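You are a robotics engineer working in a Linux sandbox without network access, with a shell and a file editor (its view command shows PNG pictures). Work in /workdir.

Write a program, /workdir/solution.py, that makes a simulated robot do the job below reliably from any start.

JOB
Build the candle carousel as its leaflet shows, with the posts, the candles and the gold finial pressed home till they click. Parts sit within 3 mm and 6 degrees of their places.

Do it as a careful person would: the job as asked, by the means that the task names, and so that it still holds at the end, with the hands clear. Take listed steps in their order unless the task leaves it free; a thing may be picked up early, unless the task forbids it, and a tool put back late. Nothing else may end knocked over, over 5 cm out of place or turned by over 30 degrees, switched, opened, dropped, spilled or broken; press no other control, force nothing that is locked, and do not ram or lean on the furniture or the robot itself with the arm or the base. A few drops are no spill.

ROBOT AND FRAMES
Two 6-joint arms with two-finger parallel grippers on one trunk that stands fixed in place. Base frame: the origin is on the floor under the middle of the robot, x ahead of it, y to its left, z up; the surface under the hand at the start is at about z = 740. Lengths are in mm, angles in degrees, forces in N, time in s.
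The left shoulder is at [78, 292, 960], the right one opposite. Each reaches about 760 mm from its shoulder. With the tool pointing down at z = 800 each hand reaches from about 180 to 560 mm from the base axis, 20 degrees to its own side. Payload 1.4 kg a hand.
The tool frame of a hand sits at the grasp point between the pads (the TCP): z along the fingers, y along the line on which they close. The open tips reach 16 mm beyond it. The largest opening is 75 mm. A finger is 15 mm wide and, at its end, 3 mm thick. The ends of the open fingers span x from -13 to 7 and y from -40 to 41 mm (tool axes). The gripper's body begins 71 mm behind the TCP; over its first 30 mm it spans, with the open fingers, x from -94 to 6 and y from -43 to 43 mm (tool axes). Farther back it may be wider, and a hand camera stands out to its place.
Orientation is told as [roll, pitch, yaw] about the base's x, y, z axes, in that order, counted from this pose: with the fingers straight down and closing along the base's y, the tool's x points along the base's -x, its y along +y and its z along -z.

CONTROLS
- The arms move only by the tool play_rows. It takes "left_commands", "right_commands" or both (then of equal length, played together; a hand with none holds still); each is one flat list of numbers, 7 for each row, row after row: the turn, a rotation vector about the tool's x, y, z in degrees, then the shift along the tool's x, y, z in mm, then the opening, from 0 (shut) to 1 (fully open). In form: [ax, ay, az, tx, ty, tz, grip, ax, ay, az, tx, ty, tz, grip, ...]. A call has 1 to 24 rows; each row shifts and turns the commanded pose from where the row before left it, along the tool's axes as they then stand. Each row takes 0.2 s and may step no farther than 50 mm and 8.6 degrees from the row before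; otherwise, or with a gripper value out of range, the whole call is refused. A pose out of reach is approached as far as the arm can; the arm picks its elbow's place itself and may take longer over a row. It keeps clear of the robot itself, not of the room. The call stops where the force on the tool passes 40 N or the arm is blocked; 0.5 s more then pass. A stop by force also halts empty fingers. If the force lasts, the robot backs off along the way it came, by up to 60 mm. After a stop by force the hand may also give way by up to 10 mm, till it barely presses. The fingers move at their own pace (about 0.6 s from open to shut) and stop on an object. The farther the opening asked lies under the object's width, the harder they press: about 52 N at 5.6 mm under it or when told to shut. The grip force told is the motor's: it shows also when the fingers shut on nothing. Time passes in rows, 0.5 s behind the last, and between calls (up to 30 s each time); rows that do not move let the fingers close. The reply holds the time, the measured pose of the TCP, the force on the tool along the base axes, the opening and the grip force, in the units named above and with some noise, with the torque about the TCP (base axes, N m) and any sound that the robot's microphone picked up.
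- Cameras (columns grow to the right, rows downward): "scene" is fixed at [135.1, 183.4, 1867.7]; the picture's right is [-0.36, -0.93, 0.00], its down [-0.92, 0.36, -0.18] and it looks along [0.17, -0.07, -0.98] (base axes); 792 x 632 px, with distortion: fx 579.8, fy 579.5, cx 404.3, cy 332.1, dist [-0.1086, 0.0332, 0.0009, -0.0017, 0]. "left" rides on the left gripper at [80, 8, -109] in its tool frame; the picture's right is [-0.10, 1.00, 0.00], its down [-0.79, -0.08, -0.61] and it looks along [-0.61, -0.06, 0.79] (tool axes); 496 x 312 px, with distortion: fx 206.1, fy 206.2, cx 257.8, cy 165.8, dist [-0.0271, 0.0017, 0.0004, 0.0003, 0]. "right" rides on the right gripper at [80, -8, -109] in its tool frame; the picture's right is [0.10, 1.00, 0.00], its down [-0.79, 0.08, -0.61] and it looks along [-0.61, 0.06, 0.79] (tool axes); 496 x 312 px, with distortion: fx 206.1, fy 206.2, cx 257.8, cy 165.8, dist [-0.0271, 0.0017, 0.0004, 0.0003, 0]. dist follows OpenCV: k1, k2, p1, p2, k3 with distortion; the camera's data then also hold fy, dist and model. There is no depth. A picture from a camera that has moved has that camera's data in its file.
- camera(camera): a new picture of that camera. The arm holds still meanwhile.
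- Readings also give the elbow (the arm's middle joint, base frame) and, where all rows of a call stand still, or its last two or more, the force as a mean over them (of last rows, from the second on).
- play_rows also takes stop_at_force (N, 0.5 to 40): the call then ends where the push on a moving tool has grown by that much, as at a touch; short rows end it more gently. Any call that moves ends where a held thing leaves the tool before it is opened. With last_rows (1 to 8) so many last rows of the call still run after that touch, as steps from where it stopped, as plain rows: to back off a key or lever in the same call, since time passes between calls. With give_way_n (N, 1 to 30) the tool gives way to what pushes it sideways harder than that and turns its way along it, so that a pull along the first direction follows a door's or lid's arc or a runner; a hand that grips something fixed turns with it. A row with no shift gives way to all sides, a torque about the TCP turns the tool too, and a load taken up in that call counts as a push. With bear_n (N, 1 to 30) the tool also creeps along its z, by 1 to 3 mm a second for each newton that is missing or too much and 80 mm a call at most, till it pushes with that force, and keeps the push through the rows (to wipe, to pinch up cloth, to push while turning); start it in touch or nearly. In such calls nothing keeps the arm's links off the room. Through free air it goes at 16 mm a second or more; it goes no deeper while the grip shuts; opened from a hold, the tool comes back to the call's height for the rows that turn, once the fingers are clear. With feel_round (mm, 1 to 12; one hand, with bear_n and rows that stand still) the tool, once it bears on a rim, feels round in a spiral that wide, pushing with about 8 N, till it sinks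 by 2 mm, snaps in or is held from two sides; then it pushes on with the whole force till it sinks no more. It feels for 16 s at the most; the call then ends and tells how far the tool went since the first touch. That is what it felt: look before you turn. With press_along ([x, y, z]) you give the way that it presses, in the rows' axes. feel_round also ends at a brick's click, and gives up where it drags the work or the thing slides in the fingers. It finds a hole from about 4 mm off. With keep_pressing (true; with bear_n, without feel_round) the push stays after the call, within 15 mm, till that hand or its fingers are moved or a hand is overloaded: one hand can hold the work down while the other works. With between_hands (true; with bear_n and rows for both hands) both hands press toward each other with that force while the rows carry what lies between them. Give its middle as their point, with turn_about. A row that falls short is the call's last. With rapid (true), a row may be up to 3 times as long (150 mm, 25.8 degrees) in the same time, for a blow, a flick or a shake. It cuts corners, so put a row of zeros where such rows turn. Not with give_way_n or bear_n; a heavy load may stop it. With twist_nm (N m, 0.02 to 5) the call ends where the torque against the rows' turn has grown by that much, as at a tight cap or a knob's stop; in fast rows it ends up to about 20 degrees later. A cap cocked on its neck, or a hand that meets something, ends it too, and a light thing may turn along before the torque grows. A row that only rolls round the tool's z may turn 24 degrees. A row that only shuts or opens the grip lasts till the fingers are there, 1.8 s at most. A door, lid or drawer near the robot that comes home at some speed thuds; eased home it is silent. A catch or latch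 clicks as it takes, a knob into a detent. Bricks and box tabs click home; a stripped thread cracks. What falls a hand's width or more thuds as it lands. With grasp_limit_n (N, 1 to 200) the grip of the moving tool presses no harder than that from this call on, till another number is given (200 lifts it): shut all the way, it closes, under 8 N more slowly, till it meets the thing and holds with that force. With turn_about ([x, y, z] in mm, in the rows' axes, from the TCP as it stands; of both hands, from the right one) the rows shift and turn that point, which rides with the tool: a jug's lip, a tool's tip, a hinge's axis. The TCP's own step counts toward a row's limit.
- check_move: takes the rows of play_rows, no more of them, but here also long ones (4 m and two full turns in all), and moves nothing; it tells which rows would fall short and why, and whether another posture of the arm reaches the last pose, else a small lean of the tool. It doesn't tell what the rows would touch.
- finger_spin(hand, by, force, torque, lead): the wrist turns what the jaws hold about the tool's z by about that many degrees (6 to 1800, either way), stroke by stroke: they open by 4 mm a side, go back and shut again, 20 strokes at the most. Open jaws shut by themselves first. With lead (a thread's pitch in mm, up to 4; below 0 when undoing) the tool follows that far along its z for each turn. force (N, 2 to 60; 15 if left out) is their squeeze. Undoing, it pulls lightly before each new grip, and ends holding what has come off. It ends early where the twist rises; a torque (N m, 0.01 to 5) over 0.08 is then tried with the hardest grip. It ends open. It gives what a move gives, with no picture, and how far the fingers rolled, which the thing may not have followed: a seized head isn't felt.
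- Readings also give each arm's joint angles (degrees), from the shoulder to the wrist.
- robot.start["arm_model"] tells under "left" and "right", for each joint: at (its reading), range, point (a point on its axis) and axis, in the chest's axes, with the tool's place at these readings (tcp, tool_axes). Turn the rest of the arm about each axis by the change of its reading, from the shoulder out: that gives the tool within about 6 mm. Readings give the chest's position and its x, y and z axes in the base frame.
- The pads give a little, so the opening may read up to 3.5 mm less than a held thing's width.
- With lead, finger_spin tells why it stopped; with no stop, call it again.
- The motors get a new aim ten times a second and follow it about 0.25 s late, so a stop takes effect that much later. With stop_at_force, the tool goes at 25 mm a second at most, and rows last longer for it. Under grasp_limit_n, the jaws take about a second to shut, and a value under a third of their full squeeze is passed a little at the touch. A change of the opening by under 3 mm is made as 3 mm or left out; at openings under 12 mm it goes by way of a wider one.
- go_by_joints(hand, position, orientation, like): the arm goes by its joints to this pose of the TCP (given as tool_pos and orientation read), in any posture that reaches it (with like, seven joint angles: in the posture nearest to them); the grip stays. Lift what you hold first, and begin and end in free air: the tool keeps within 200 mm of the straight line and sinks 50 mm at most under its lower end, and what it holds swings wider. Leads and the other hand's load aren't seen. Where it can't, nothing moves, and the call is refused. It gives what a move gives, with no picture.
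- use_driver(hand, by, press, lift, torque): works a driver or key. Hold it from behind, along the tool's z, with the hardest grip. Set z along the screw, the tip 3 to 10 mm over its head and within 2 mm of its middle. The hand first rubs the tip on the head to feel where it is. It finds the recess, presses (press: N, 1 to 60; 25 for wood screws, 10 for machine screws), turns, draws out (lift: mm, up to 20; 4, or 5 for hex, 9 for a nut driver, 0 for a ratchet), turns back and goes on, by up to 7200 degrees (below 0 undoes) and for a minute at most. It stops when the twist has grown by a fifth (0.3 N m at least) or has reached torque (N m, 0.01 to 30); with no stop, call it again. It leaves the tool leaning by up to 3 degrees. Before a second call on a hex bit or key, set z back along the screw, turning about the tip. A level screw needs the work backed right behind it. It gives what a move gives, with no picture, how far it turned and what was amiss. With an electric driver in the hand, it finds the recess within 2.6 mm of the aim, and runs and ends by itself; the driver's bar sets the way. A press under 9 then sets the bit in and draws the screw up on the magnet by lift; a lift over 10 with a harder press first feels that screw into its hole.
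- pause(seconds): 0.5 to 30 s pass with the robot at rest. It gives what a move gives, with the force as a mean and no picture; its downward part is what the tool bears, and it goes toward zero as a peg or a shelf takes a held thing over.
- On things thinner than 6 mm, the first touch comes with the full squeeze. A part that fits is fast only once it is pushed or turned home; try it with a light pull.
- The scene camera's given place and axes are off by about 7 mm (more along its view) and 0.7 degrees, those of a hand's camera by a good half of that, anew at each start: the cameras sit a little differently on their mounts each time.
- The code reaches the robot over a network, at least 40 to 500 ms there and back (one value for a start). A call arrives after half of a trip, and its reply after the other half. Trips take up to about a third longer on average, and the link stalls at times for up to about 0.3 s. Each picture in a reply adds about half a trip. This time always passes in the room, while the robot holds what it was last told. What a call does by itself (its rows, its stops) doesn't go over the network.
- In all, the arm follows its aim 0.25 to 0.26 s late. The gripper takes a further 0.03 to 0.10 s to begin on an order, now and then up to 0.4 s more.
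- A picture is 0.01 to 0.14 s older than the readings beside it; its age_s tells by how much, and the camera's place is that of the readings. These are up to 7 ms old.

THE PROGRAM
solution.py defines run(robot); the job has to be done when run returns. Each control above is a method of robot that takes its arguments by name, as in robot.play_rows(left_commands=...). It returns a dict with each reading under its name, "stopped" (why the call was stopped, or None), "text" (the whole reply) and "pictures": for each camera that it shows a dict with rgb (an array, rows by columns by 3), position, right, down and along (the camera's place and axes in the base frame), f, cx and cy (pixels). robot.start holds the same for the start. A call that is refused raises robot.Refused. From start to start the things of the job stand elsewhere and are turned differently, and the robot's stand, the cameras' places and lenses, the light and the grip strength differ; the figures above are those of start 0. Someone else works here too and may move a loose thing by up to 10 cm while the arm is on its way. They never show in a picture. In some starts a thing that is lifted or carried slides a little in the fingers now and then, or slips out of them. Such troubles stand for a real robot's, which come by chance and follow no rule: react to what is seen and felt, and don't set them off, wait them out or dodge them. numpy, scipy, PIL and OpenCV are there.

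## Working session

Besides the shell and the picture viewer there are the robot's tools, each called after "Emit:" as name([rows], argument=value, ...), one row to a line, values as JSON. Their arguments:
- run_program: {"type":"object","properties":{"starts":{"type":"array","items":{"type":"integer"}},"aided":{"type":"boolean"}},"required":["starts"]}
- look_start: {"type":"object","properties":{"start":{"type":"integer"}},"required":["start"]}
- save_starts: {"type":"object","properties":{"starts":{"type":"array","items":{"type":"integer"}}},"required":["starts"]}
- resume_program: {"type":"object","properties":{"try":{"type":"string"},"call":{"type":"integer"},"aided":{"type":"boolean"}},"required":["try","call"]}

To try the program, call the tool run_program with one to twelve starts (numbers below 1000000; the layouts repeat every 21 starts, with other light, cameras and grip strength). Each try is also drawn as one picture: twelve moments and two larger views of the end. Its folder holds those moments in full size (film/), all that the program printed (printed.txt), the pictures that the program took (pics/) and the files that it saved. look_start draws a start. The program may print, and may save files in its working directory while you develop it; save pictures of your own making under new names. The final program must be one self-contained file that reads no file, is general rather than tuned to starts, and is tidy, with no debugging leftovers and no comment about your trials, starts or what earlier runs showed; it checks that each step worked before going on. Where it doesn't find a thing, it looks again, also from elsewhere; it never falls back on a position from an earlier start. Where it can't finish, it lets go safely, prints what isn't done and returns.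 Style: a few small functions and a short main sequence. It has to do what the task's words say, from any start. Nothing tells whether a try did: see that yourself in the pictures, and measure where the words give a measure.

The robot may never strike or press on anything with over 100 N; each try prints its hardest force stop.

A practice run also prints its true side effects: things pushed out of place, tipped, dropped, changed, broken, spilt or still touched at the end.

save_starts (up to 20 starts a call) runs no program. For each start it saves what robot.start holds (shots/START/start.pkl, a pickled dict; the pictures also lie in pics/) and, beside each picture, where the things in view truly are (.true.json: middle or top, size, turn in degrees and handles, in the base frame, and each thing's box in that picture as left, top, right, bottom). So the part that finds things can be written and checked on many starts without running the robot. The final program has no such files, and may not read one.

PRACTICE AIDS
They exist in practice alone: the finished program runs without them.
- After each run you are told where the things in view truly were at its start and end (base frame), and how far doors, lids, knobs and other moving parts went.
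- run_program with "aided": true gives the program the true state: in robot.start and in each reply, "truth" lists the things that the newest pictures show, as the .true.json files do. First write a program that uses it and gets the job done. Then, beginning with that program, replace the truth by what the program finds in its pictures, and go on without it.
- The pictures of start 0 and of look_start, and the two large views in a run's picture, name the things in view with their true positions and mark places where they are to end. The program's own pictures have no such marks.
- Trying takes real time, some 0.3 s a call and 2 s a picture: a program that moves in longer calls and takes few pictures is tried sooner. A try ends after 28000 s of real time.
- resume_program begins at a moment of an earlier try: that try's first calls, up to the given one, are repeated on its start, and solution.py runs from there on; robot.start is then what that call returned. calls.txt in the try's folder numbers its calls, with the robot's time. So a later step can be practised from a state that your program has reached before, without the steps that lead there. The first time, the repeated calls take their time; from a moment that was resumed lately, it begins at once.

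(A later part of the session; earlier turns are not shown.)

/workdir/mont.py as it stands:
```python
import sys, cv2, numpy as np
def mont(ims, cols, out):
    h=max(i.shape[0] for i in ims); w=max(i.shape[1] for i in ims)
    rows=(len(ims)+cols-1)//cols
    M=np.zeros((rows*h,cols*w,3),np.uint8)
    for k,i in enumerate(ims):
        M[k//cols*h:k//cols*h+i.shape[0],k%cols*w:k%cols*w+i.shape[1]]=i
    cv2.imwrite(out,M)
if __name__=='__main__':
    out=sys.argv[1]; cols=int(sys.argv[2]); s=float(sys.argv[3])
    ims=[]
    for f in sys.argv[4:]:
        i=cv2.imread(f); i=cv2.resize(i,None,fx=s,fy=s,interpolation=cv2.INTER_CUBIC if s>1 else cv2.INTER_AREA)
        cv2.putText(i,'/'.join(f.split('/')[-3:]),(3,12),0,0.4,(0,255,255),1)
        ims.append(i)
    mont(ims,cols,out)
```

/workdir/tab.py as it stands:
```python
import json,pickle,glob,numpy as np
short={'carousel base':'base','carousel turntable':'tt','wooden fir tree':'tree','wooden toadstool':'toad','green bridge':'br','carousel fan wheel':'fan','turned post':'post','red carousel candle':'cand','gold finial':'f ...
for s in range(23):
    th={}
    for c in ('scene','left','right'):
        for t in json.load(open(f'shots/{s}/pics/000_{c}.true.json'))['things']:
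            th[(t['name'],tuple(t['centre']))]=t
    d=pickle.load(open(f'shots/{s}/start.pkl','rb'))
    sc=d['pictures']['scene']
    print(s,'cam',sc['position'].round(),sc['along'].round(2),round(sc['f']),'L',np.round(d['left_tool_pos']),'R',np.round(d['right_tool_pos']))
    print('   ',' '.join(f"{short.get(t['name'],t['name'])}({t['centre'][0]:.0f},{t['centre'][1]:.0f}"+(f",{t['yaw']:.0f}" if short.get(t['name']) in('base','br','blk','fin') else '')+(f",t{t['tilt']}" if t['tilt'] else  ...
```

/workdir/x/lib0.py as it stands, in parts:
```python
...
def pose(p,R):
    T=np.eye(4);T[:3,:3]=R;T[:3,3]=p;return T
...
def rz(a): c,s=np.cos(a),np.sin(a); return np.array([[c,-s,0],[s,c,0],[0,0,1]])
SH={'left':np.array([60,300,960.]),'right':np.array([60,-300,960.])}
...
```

```bash
cd /workdir; ls runs/005_start1 runs/005_start1/pics | tr '\n' ' '; head -14 runs/005_start1/printed.txt | cut -c1-150; python3 - <<'E'
import pickle,cv2,numpy as np,sys
sys.path.insert(0,'/workdir')
from mont import mont
log=pickle.load(open('/workdir/runs/005_start1/log.pkl','rb'))
print([(i,l['tag']) for i,l in enumerate(log)])
def im(i,s=2): return cv2.resize(cv2.rotate(log[i]['pic']['rgb'][...,::-1].copy(),cv2.ROTATE_180),None,fx=s,fy=s,interpolation=cv2.INTER_CUBIC)
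tags=[l['tag'] for l in log]
mont([im(i) for i in [0,1,2]+[tags.index('base -25 20 0 220')]],2,'/workdir/v/a.png')
mont([im(tags.index(t)) for t in ['tt','tt2','fin','toad','fan2','blk']],2,'/workdir/v/b.png')
E
```

```text
runs/005_start1: calls.txt film film.png log.pkl pics printed.txt solution.py  runs/005_start1/pics: 000_left.json 000_left.png 000_right.json 000_right.png 000_scene.json 000_scene.png 002_left.json 002_left.png 005_left.json 005_left.png 007_left.json 007_left.png 011_left.json 011_left.png 013_left.json 013_left.png 015_left.json 015_left.png 018_left.json 018_left.png 020_left.json 020_left.png 023_left.json 023_left.png 025_left.json 025_left.png 027_left.json 027_left.png 030_left.json 030_left.png 032_left.json 032_left.png 036_left.json 036_left.png 038_left.json 038_left.png 042_left.json 042_left.png 044_left.json 044_left.png 047_left.json 047_left.png 052_right.json 052_right.png 054_right.json 054_right.png 056_right.json 056_right.png 060_right.json 060_right.png 062_right.json 062_right.png 065_right.json 065_right.png 067_right.json 067_right.png 070_right.json 070_right.png 072_right.json 072_right.png 074_right.json 074_right.png leaf200 left t 3.4 err [-4.9  2.4 -1.5] [-0.   0.6 -0.3] F [-6.4, 1.4, -2.0] None [] 3.8
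leaf87 left t 5.3 err [-0.1  0.5  2.3] [-0.1 -0.4 -0.5] F [-4.3, 1.9, -0.4] None [] 1.9
leaf-10 left t 7.1 err [0.8 1.3 3. ] [-0.3 -0.4 -0.5] F [-5.9, 4.5, -0.8] None [] 1.5
 left t 10.0 err [ 4.5 -3.3 -1.6] [ 0.1 -0.6  0.5] F [1.3, -1.2, -1.0] None [] 2.8
base -25 0 0 300 left t 11.5 err [-0.4  3.4 -0.1] [0.1 0.4 0.3] F [-3.3, 1.4, -0.3] None [] 1.8
unreachable base -25 -15 0 300
base -25 20 0 300 left t 13.4 err [ 0.1  1.1 -3.7] [0.5 0.6 0.3] F [3.6, -2.4, 0.2] None [] 1.5
base -25 35 0 280 left t 15.0 err [ 2.7  0.8 -1.4] [0.6 0.5 0.4] F [4.7, -1.7, -0.1] None [] 1.7
base 0 20 0 300 left t 17.0 err [-0.4  1.2  1.9] [-0.3 -0.  -0. ] F [-4.2, 3.5, -1.4] None [] 1.6
base 25 20 0 300 left t 19.0 err [-0.6  1.3  1.5] [-0.3 -0.  -0.1] F [-3.8, 3.6, -0.8] None [] 1.9
unreachable base -25 0 15 300
unreachable base -25 0 -15 300
base -25 0 0 230 left t 22.1 err [-5.3  1.6 -5.2] [1.1 1.7 0.5] F [-4.9, 2.0, -0.3] None [] 2.3
base -25 20 0 220 left t 23.9 err [ 2.7 -1.6  0.1] [-0.  -0.8  0.4] F [0.7, -0.7, -0.6] None [] 1.7
[(0, 'leaf200'), (1, 'leaf87'), (2, 'leaf-10'), (3, 'base -25 0 0 300'), (4, 'base -25 20 0 300'), (5, 'base -25 35 0 280'), (6, 'base 0 20 0 300'), (7, 'base 25 20 0 300'), (8, 'base -25 0 0 230'), (9, 'base -25 20 0 220'), (10, 'base -25 35 0 210'), (11, 'base -45 20 0 230'), (12, 'base 10 10 0 230'), (13, 'tt'), (14, 'tt2'), (15, 'fin'), (16, 'toad'), (17, 'tree'), (18, 'fan'), (19, 'fan2'), (20, 'blk'), (21, 'base 40 20 0 300'), (22, 'base 40 35 0 280'), (23, 'base 15 20 0 300'), (24, 'base 70 20 0 300'), (25, 'base 40 20 0 220'), (26, 'base 40 35 0 210'), (27, 'base 60 30 0 230')]
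```

View /workdir/v/a.png

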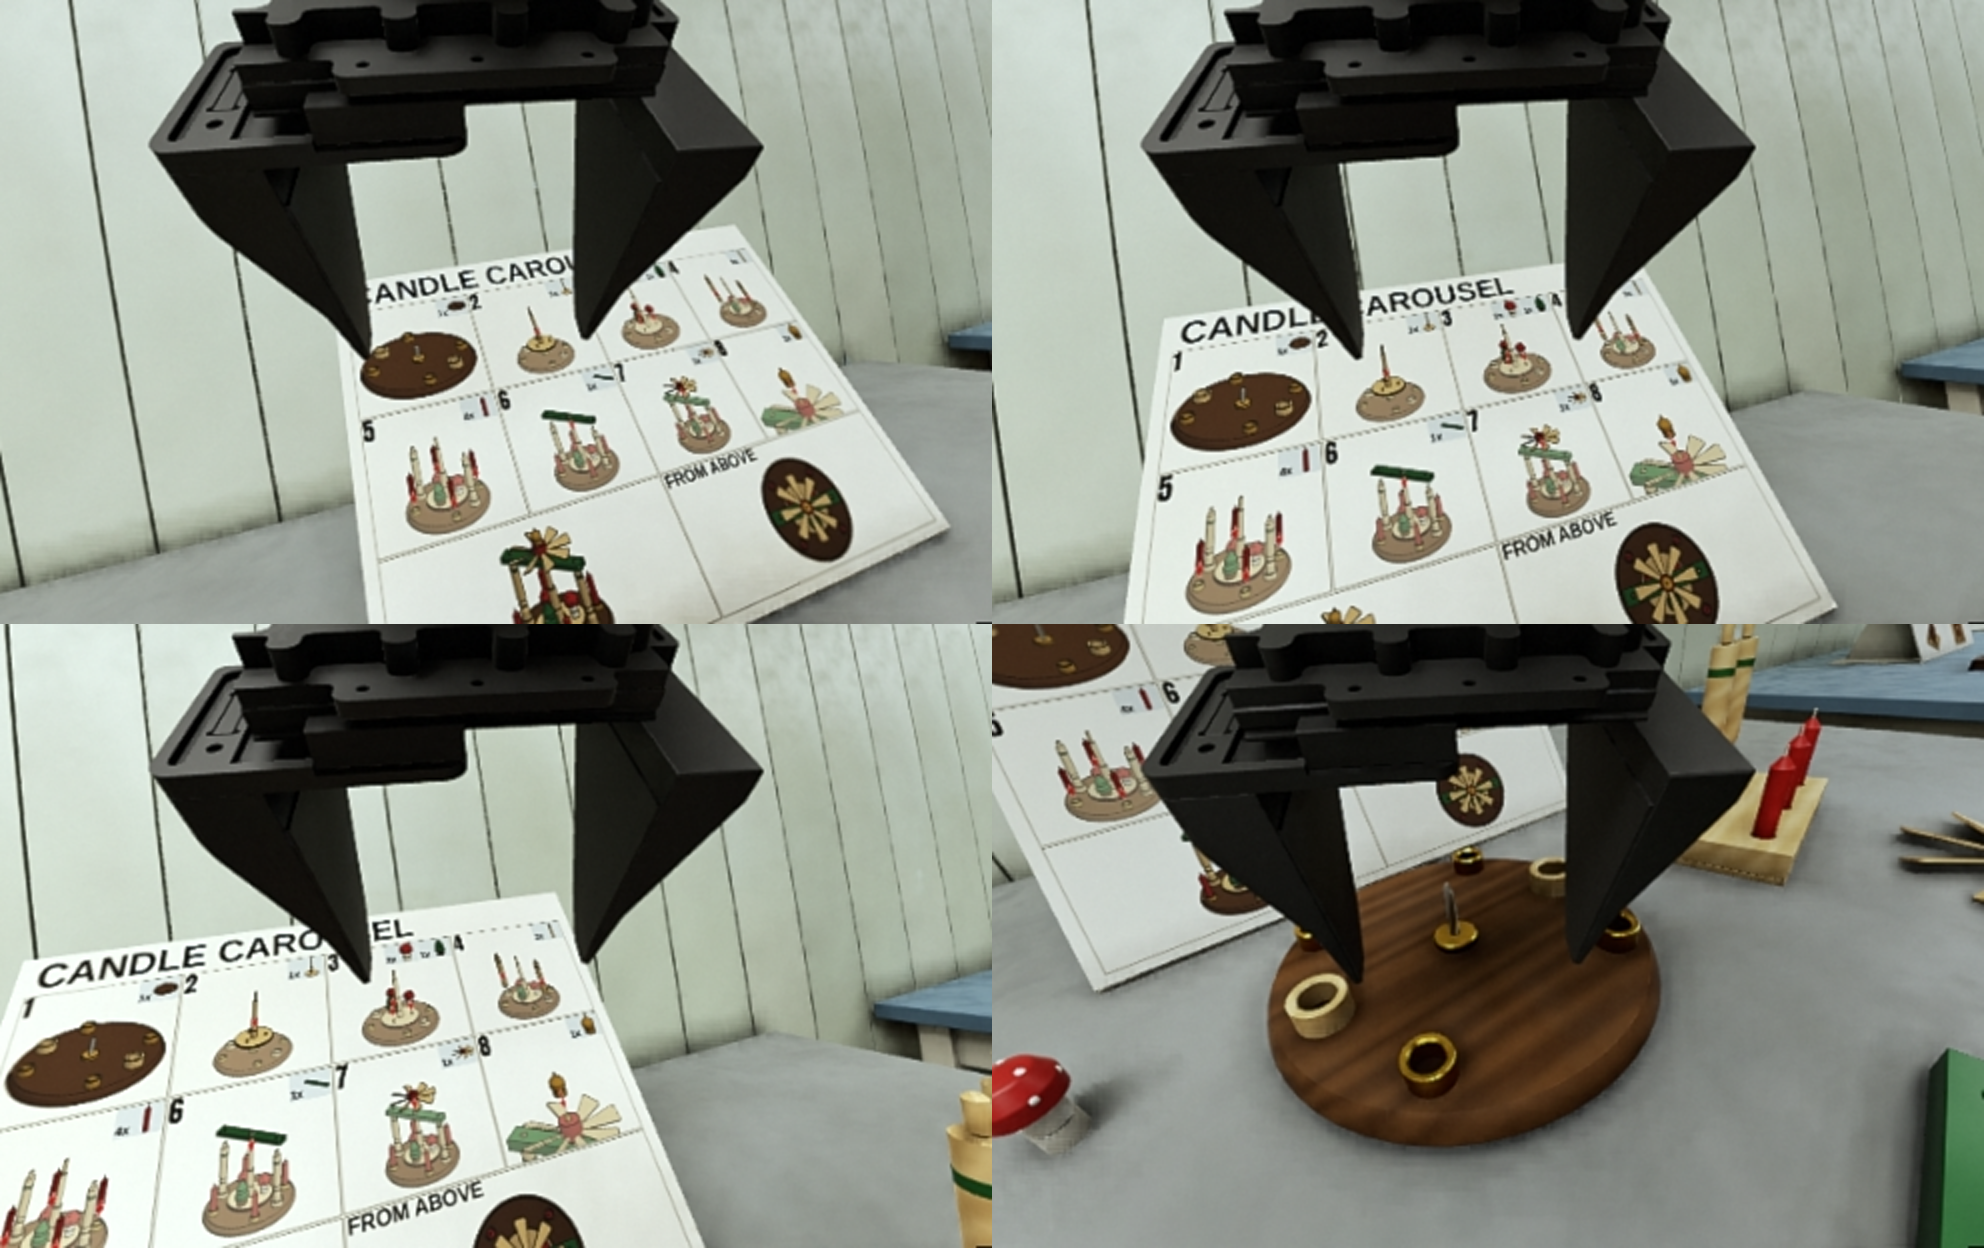

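View /workdir/v/b.png

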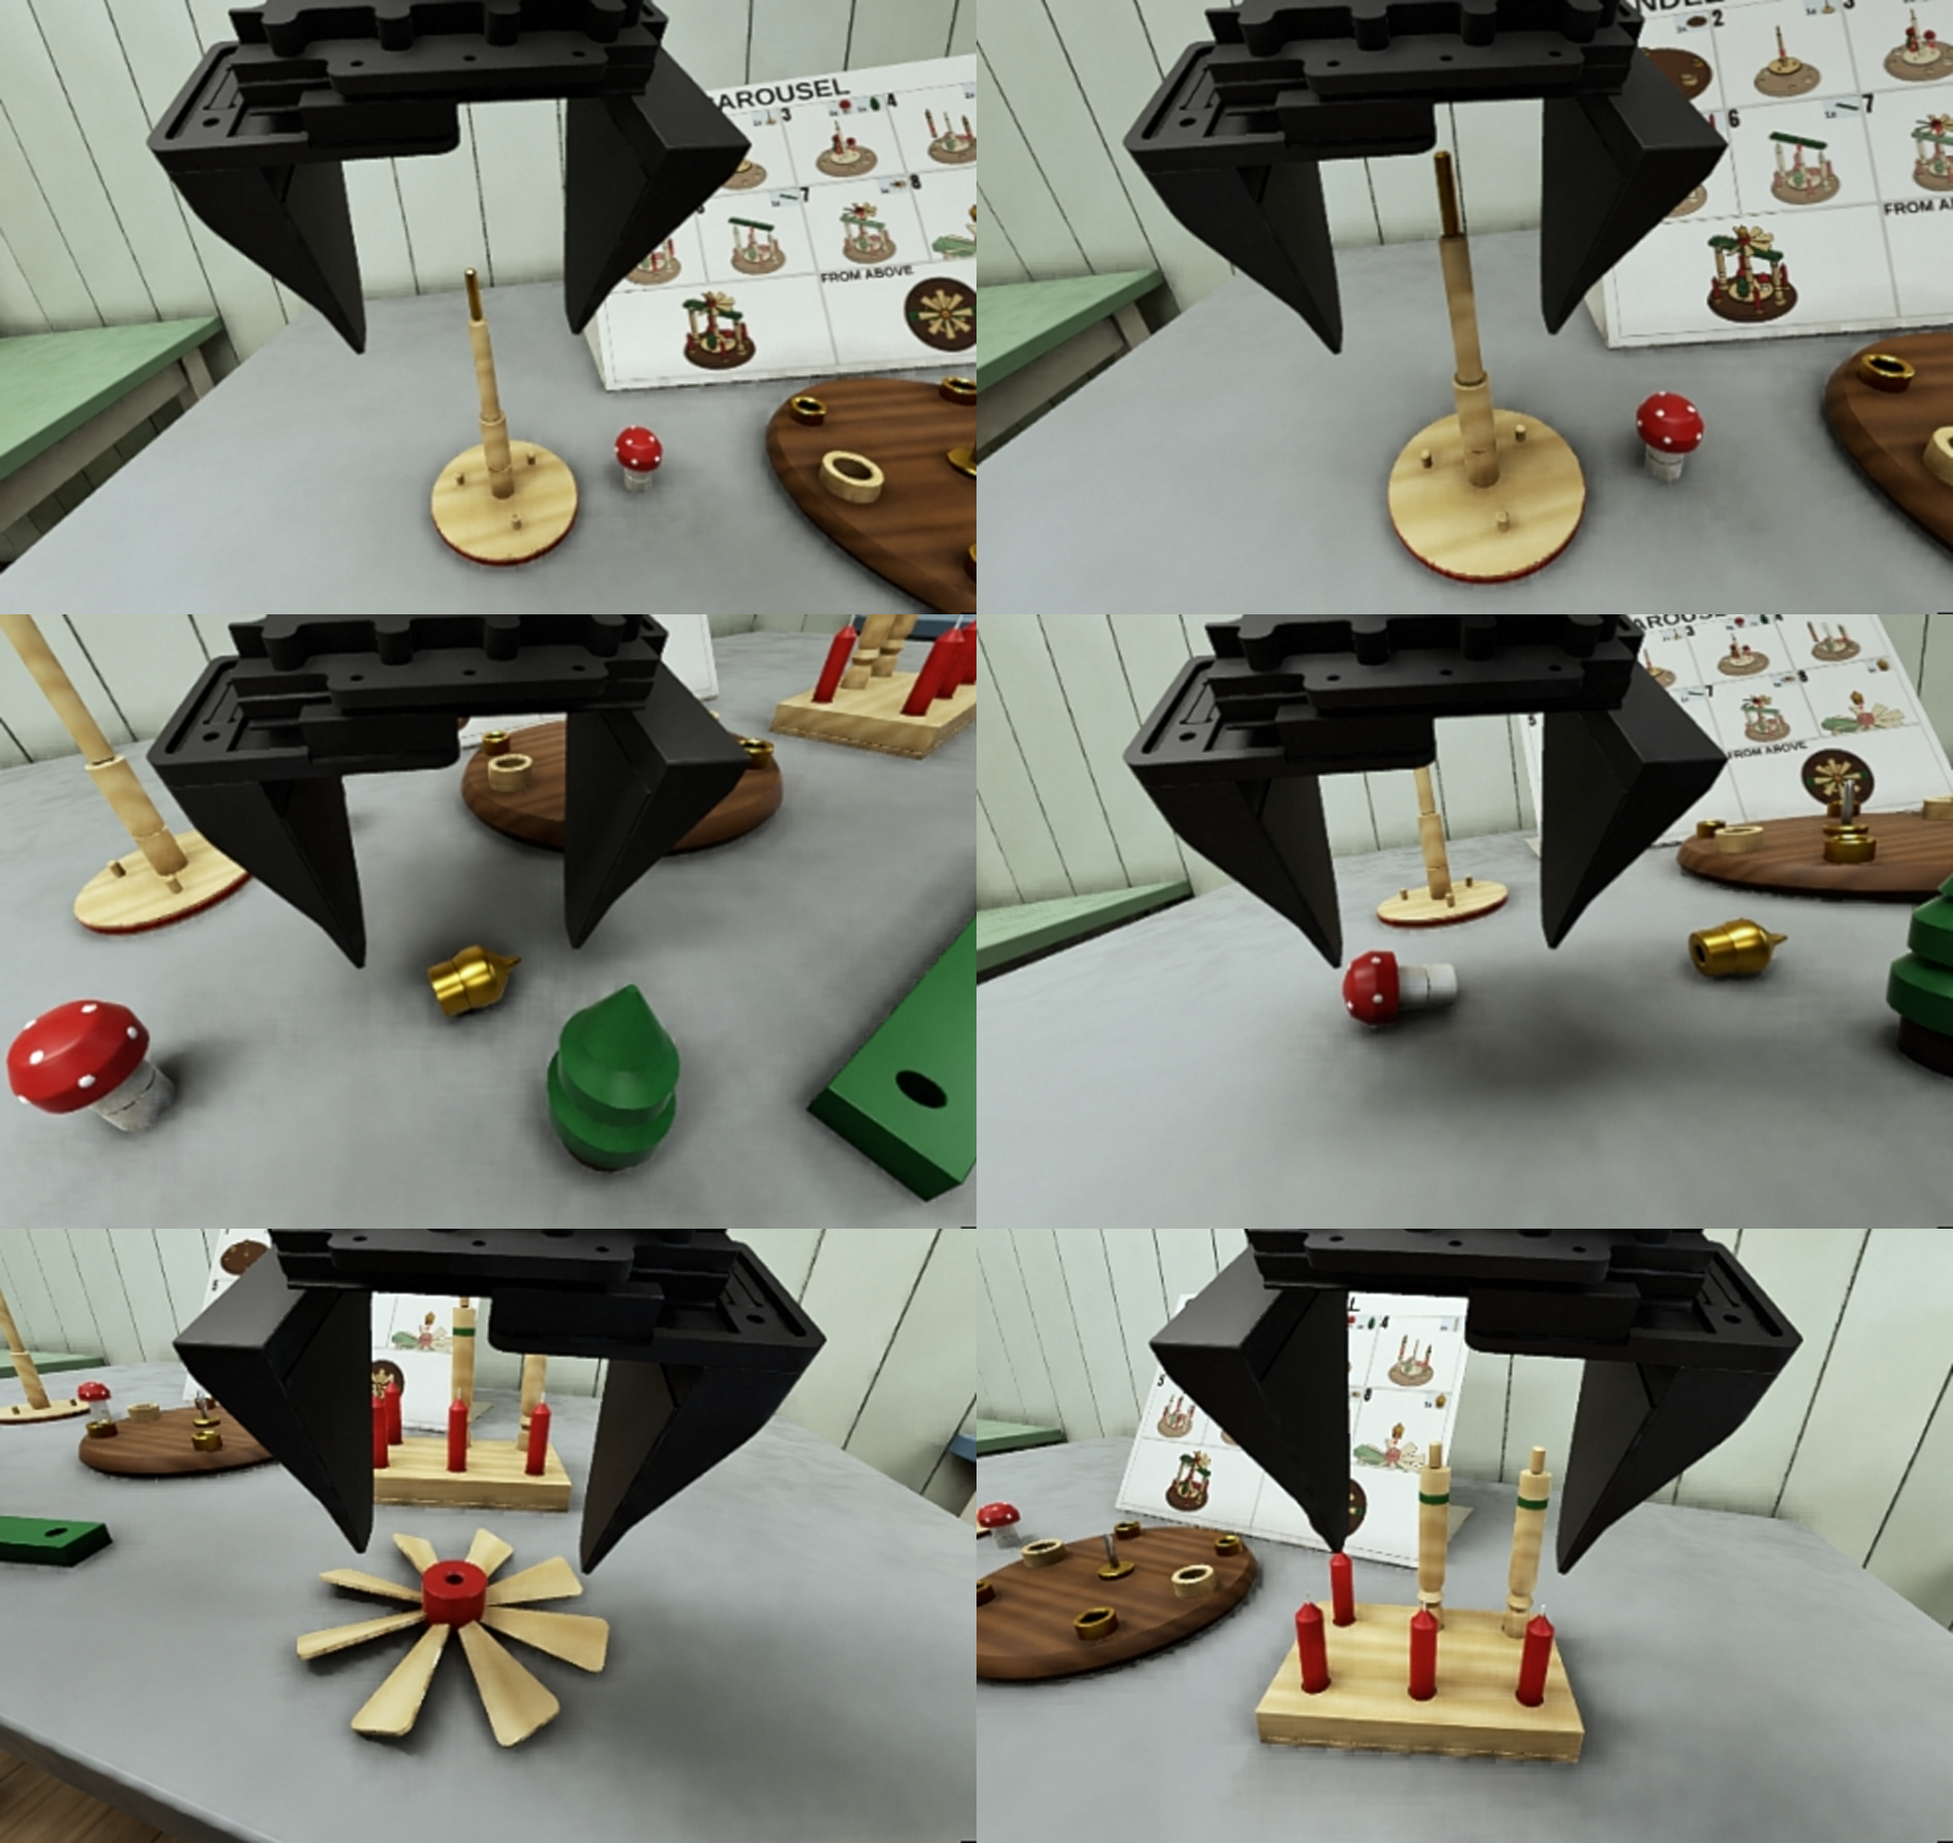

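```bash
cd /workdir
python3 - <<'E'
import pickle,cv2,numpy as np,sys
sys.path.insert(0,'/workdir')
from mont import mont
log=pickle.load(open('/workdir/runs/005_start1/log.pkl','rb'))
def im(i,x,y,w=100,h=80,s=6): 
    a=cv2.rotate(log[i]['pic']['rgb'][...,::-1].copy(),cv2.ROTATE_180)[y:y+h,x:x+w]
    return cv2.resize(a,None,fx=s,fy=s,interpolation=cv2.INTER_CUBIC)
mont([im(9,145,165),im(9,190,110),im(16,345,65),im(16,175,150),im(16,340,135),im(20,210,100,100,110)[:480]],3,'/workdir/v/a.png')
E
```

```text
(no output)
```

View /workdir/v/a.png

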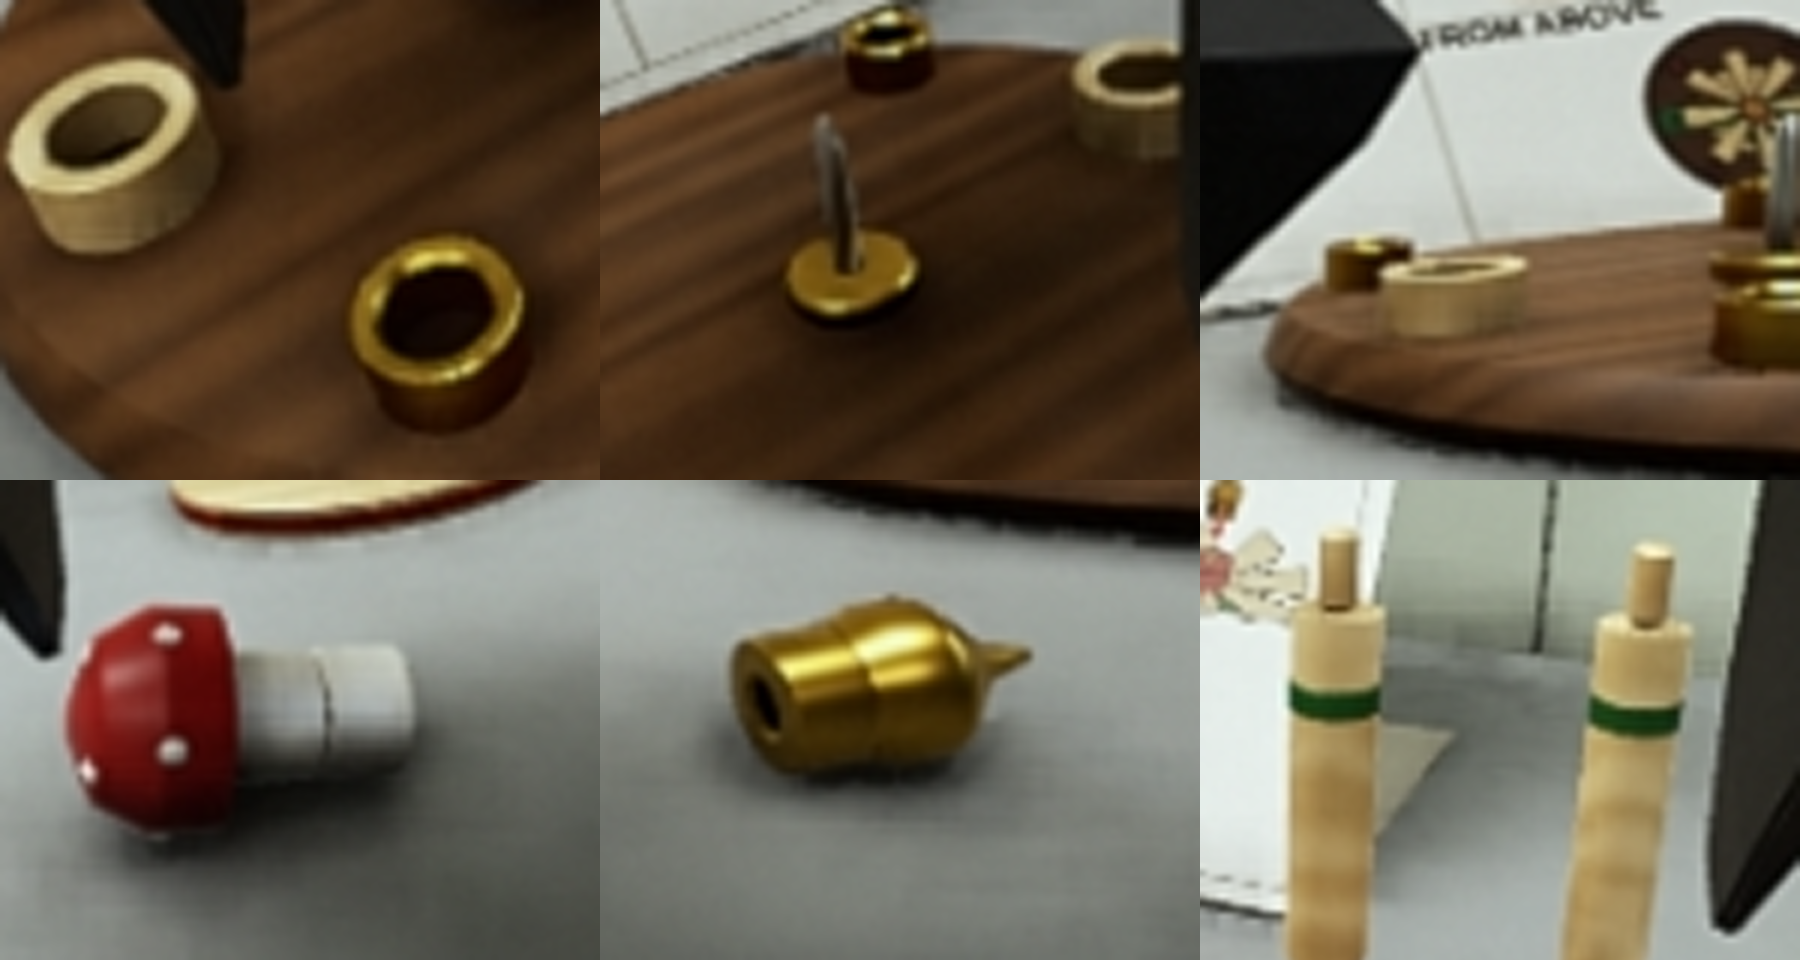

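```bash
cd /workdir; cat > x/fit0.py <<'E'
import numpy as np, cv2, pickle
from scipy.spatial import ConvexHull
from scipy.ndimage import map_coordinates, gaussian_filter1d
from scipy.optimize import least_squares
from lib0 import *
def inv(T): return pose(-T[:3,:3].T@T[:3,3],T[:3,:3].T)
def ap(T,X): return X@T[:3,:3].T+T[:3,3]
def tw(v): return pose(v[:3],cv2.Rodrigues(np.array(v[3:],float))[0])
def lg(T): return np.r_[T[:3,3],Rot.from_matrix(T[:3,:3]).as_rotvec()]
class Pic:
    def __init__(s,p):
        s.rgb=p['rgb'];s.f=np.array([p['f'],p['fy']]);s.c=np.array([p['cx'],p['cy']]);s.k=p['dist']
        R=np.array([p['right'],p['down'],p['along']]).T;U,_,V=np.linalg.svd(R)
        s.T=pose(p['position'],U@V);s.img=s.rgb.astype(np.float32)
    def proj(s,X):
        z=np.maximum(X[:,2],1);x=X[:,0]/z;y=X[:,1]/z;r=np.minimum(x*x+y*y,4);k1,k2,p1,p2,_=s.k;g=1+k1*r+k2*r*r
        return np.c_[x*g+2*p1*x*y+p2*(r+2*x*x),y*g+p1*(r+2*y*y)+2*p2*x*y]*s.f+s.c
    def ray(s,u):
        K=np.array([[s.f[0],0,s.c[0]],[0,s.f[1],s.c[1]],[0,0,1]])
        n=cv2.undistortPoints(np.array(u,float).reshape(-1,1,2),K,np.array(s.k)).reshape(-1,2)
        return np.c_[n,np.ones(len(n))]
    def at(s,U):
        return cv2.remap(s.img,U[...,0].astype(np.float32),U[...,1].astype(np.float32),cv2.INTER_CUBIC,borderMode=cv2.BORDER_REPLICATE)
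# lathe: (x,y,[(r,z,flag)...]) flag: 1 crease usable, 0 silhouette only, -1 never; limb flag: 4th (default 1)
def segs(shape):
    return np.array([(x,y,a[0],a[1],b[0],b[1]) for x,y,p in shape for a,b in zip(p,p[1:])],float)
def hidden(S,eye,X,eps=1.0):
    D=eye-X;L=np.linalg.norm(D,axis=1);D=D/L[:,None]
    ox=X[:,0,None]-S[:,0];oy=X[:,1,None]-S[:,1];dz=S[:,5]-S[:,3];dz=np.where(abs(dz)<.01,.01,dz)
    k=(S[:,4]-S[:,2])/dz;r=S[:,2]+k*(X[:,2,None]-S[:,3]);dr=k*D[:,2,None]
    a=(D[:,0]**2+D[:,1]**2)[:,None]-dr*dr;b=ox*D[:,0,None]+oy*D[:,1,None]-r*dr;c=ox*ox+oy*oy-r*r
    q=b*b-a*c;sq=np.sqrt(np.maximum(q,0));h=np.zeros(len(X),bool)
    for t in((-b-sq)/a,(-b+sq)/a):
        w=(X[:,2,None]+t*D[:,2,None]-S[:,3])/dz
        h|=((q>0)&(t>eps)&(t<L[:,None])&(w>=0)&(w<=1)).any(1)
    return h
def samples(shape,eye,sp):
    out=[]
    for li,(x,y,p) in enumerate(shape):
        e=eye-[x,y,0];D=np.hypot(e[0],e[1]);fc=np.arctan2(e[1],e[0])
        N=[np.array([b[1]-a[1],a[0]-b[0]])/np.hypot(b[1]-a[1],a[0]-b[0]) for a,b in zip(p,p[1:])]
        for i,v in enumerate(p):
            if v[0]<.3 or v[2]<0: continue
            ph=np.linspace(0,2*np.pi,max(10,int(2*np.pi*v[0]/sp)),endpoint=False)
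            F=[n[0]*(D*np.cos(ph-fc)-v[0])+n[1]*(e[2]-v[1])>0 for n in (N[max(i-1,0)],N[min(i,len(N)-1)])]
            ok=(F[0]!=F[1])|(F[0]&F[1]&(v[2]>0))
            out+=[(li,i,i,0,a) for a in ph[ok]]
        for i,n in enumerate(N):
            if abs(n[0])<.05 or n[0]<0 or (len(p[i])>3 and not p[i][3]): continue
            c=(p[i][0]-n[1]/n[0]*(e[2]-p[i][1]))/D
            if abs(c)<1:
                m=int(np.hypot(p[i+1][0]-p[i][0],p[i+1][1]-p[i][1])/sp+.5)
                out+=[(li,i,i+1,(k+.5)/m,fc+sg*np.arccos(c)) for k in range(m) for sg in(-1,1)]
    return np.array(out)
def points(shape,Q):
    off=np.cumsum([0]+[len(p) for _,_,p in shape]);V=np.array([(x,y,v[0],v[1]) for x,y,p in shape for v in p],float)
    li=Q[:,0].astype(int);A=V[off[li]+Q[:,1].astype(int)];B=V[off[li]+Q[:,2].astype(int)];M=A+(B-A)*Q[:,3:4];c,s=np.cos(Q[:,4]),np.sin(Q[:,4])
    X=np.c_[M[:,0]+M[:,2]*c,M[:,1]+M[:,2]*s,M[:,3]];d=B-A
    T=np.where((Q[:,1]==Q[:,2])[:,None],np.c_[-s,c,0*c],np.c_[d[:,2]*c,d[:,2]*s,d[:,3]])
    return X,T/np.linalg.norm(T,axis=1)[:,None]
def view(pic,shape,T,px=2.5,mask=None):
    eye=inv(T)[:3,3];Q=samples(shape,eye,px*np.linalg.norm(T[:3,3])/pic.f[0]);X,Tn=points(shape,Q)
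    ok=~hidden(segs(shape),eye,X+.15*(eye-X)/np.linalg.norm(eye-X,axis=1)[:,None],1.5)
    u=pic.proj(ap(T,X));t=pic.proj(ap(T,X+.1*Tn))-u;t/=np.linalg.norm(t,axis=1)[:,None]+1e-9;n=np.c_[-t[:,1],t[:,0]]
    H,W=pic.rgb.shape[:2];ok&=(u[:,0]>3)&(u[:,0]<W-4)&(u[:,1]>3)&(u[:,1]<H-4)
    if mask is not None: ok&=~mask[np.clip(u[:,1].astype(int),0,H-1),np.clip(u[:,0].astype(int),0,W-1)]
    return Q[ok],X[ok],u[ok],n[ok]
def edges(pic,u,n,L):
    d=np.arange(-L-1.5,L+1.51,.25);t=np.c_[n[:,1],-n[:,0]]
    C=sum(pic.at(u[:,None]+d[:,None]*n[:,None]+k*t[:,None]) for k in(-.8,0,.8))/3
    G=np.linalg.norm(gaussian_filter1d(C,1.5,axis=1,order=1),axis=2)*4
    pk=np.zeros_like(G,bool);pk[:,1:-1]=(G[:,1:-1]>G[:,:-2])&(G[:,1:-1]>=G[:,2:])&(abs(d[1:-1])<=L)
    k=np.argmax(pk*np.sqrt(G)*np.exp(-.5*(d/(.6*L))**2),1).clip(1,len(d)-2);i=np.arange(len(u))
    a,b,c=G[i,k-1],G[i,k],G[i,k+1]
    return d[k]+.25*.5*(a-c)/np.minimum(a-2*b+c,-1e-6),np.where(pk[i,k],np.clip((b-8)/25,0,1),0)
def gsearch(pic,u,n,L):
    g=cv2.GaussianBlur(pic.img,(0,0),1.);gx=cv2.Sobel(g,cv2.CV_32F,1,0)/8;gy=cv2.Sobel(g,cv2.CV_32F,0,1)/8
    H,W=gx.shape[:2];s=np.arange(-L,L+1);sx,sy=np.meshgrid(s,s)
    ix=np.clip(np.round(u[:,0]).astype(int)[:,None,None]+sx,0,W-1);iy=np.clip(np.round(u[:,1]).astype(int)[:,None,None]+sy,0,H-1)
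    a=np.linalg.norm(gx[iy,ix]*n[:,0,None,None,None]+gy[iy,ix]*n[:,1,None,None,None],axis=-1);m=np.sqrt((gx**2+gy**2).sum(-1))[iy,ix]
    sc=((a/(m+1e-3))**4*np.minimum(m,15)).sum(0);k=np.argmax(sc);return np.array([sx.flat[k],sy.flat[k]])
def fit(pic,shape,T,mask=None,L0=0,Ls=(6,4,3,2,1.5,1.5),sig=(10,10,10,.08,.08,.08)):
    if L0:
        Q,X,u,n=view(pic,shape,T,4,mask);sh=gsearch(pic,u,n,L0);c=u.mean(0);a,b=pic.ray([c,c+sh])
        T=pose([0,0,0],Rot.align_vectors([b/np.linalg.norm(b)],[a/np.linalg.norm(a)])[0].as_matrix())@T
    for L in Ls:
        Q,X,u,n=view(pic,shape,T,2.5,mask);d,w=edges(pic,u,n,L);tg=u+d[:,None]*n
        r=least_squares(lambda v:np.r_[w*((pic.proj(ap(T@tw(v),X))-tg)*n).sum(1),v/sig*.5],np.zeros(6),loss='cauchy',f_scale=L/4,x_scale=sig)
        T=T@tw(r.x)
    e=((pic.proj(ap(T,X))-tg)*n).sum(1)
    return T,dict(Q=Q,tg=tg,n=n,w=w,e=e)
def draw(pic,shape,T,o=None,s=5,pad=12,mask=None,box=None):
    Q,X,u,n=view(pic,shape,T,2.5,mask);H,W=pic.rgb.shape[:2]
    x0,y0=np.maximum(u.min(0).astype(int)-pad,0);x1,y1=np.minimum(u.max(0).astype(int)+pad,[W,H])
    if box: s=min(box/(x1-x0),box/(y1-y0))
    im=cv2.resize(pic.rgb[y0:y1,x0:x1,::-1],None,fx=s,fy=s,interpolation=cv2.INTER_CUBIC)
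    for p in u: cv2.circle(im,tuple((((p-[x0,y0]+.5)*s-.5)*16).astype(int)),20,(255,255,0),-1,cv2.LINE_AA,4)
    return cv2.rotate(im,cv2.ROTATE_180) if W==496 else im
def joint(build,P,free,pics,Ts,masks,Ls=(2.5,2,1.5,1.2),psig=3.,tsig=(10,10,10,.08,.08,.08)):
    P=dict(P);Ts=list(Ts);ts=np.array(tsig)
    for L in Ls:
        sh=build(**P);O=[]
        for pic,T,m in zip(pics,Ts,masks):
            Q,X,u,n=view(pic,sh,T,2.5,m);d,w=edges(pic,u,n,L);O.append((Q,u+d[:,None]*n,n,w))
        def res(v):
            s=build(**{**P,**{k:P[k]+x for k,x in zip(free,v)}});V=v[len(free):].reshape(-1,6)
            return np.concatenate([w*((pic.proj(ap(T@tw(x),points(s,Q)[0]))-tg)*n).sum(1) for pic,T,x,(Q,tg,n,w) in zip(pics,Ts,V,O)]+[v[:len(free)]/psig*.5,(V/ts*.3).ravel()])
        r=least_squares(res,np.zeros(len(free)+6*len(pics)),loss='cauchy',f_scale=L/5,x_scale=np.r_[np.ones(len(free)),np.tile(ts/10,len(pics))],max_nfev=8)
        for k,x in zip(free,r.x): P[k]+=x
        Ts=[T@tw(x) for T,x in zip(Ts,r.x[len(free):].reshape(-1,6))]
    print('med res',np.median(abs(r.fun[r.fun!=0])).round(3),{k:round(float(P[k]),2) for k in free})
    return P,Ts
def fmask(pics):
    m=np.max([p.rgb.max(2) for p in pics],0)<85 if len(pics)<4 else np.percentile([p.rgb.max(2) for p in pics],85,axis=0)<75
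    return cv2.dilate(cv2.morphologyEx(m.astype(np.uint8),cv2.MORPH_CLOSE,np.ones((7,7))),np.ones((7,7)))>0
E
cat > x/m1.py <<'E'
import sys;sys.path[:0]=['/workdir','/workdir/x']
from fit0 import *
from mont import mont
log=pickle.load(open('/workdir/runs/005_start1/log.pkl','rb'))
def base(R=105,z1=3,z2=10,rt=99,zt=18,sd=76,sr=14,si=8.5,sz=28,cd=88,ca=50,cr=10.5,ci=7,cz=28,wr=11,wz=22,pr=2.5):
    S=[(0,0,[(R-2,0,0),(R,z1,0),(R,z2,0),(rt,zt,0),(0,zt,0)]),(0,0,[(wr,zt,-1,0),(wr,wz,1),(pr,wz,-1),(pr,52,0),(.8,57,0),(0,57,0)])]
    for s in(1,-1):
        S.append((s*sd,0,[(sr,zt,1),(sr,sz,1),(si,sz,1),(si,zt-5,-1)]))
        for t in(1,-1): S.append((s*cd*np.cos(np.radians(ca)),t*cd*np.sin(np.radians(ca)),[(cr,zt,-1,0),(cr,cz,1),(ci,cz,1),(ci,zt-5,-1)]))
    return S
import inspect
def defaults(f): return {k:v.default for k,v in inspect.signature(f).parameters.items()}
M={h:fmask([Pic(l['pic']) for l in log if l['h']==h]) for h in SH}
if __name__=='__main__':
    TB=pose([507,104,740],rz(np.radians(-86)))
    ims=[]
    for i in (3,4,8,9,12,25):
        l=log[i];p=Pic(l['pic']);T0=inv(p.T)@TB
        T,o=fit(p,base(),T0,M[l['h']],L0=25)
        E=inv(p.T)@TB@inv(T);print(i,lg(E)[:3].round(1),np.degrees(lg(E)[3:]).round(1))
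        ims.append(draw(p,base(),T,box=620,mask=M[l['h']]))
    mont(ims,3,'/workdir/v/a.png')
E
time python3 x/m1.py
```

```text
3 [-13.1  12.5   3.9] [-2.9  2.5  5.3]
4 [-14.8 -17.2  -5.5] [-7.3  2.9  4.1]
8 [ 49.5 -20.6   3.5] [-11.   -9.   -3.4]
9 [ 4.  -1.4 -7.2] [ 6.4 -3.1  2.7]
12 [-4.8 -0.  -2.7] [-2.1 -0.1  1.6]
25 [ 2.1 -5.7  4.6] [ 4.2 -4.1  2.4]
real	0m2.290s
user	0m1.846s
sys	0m0.323s
```

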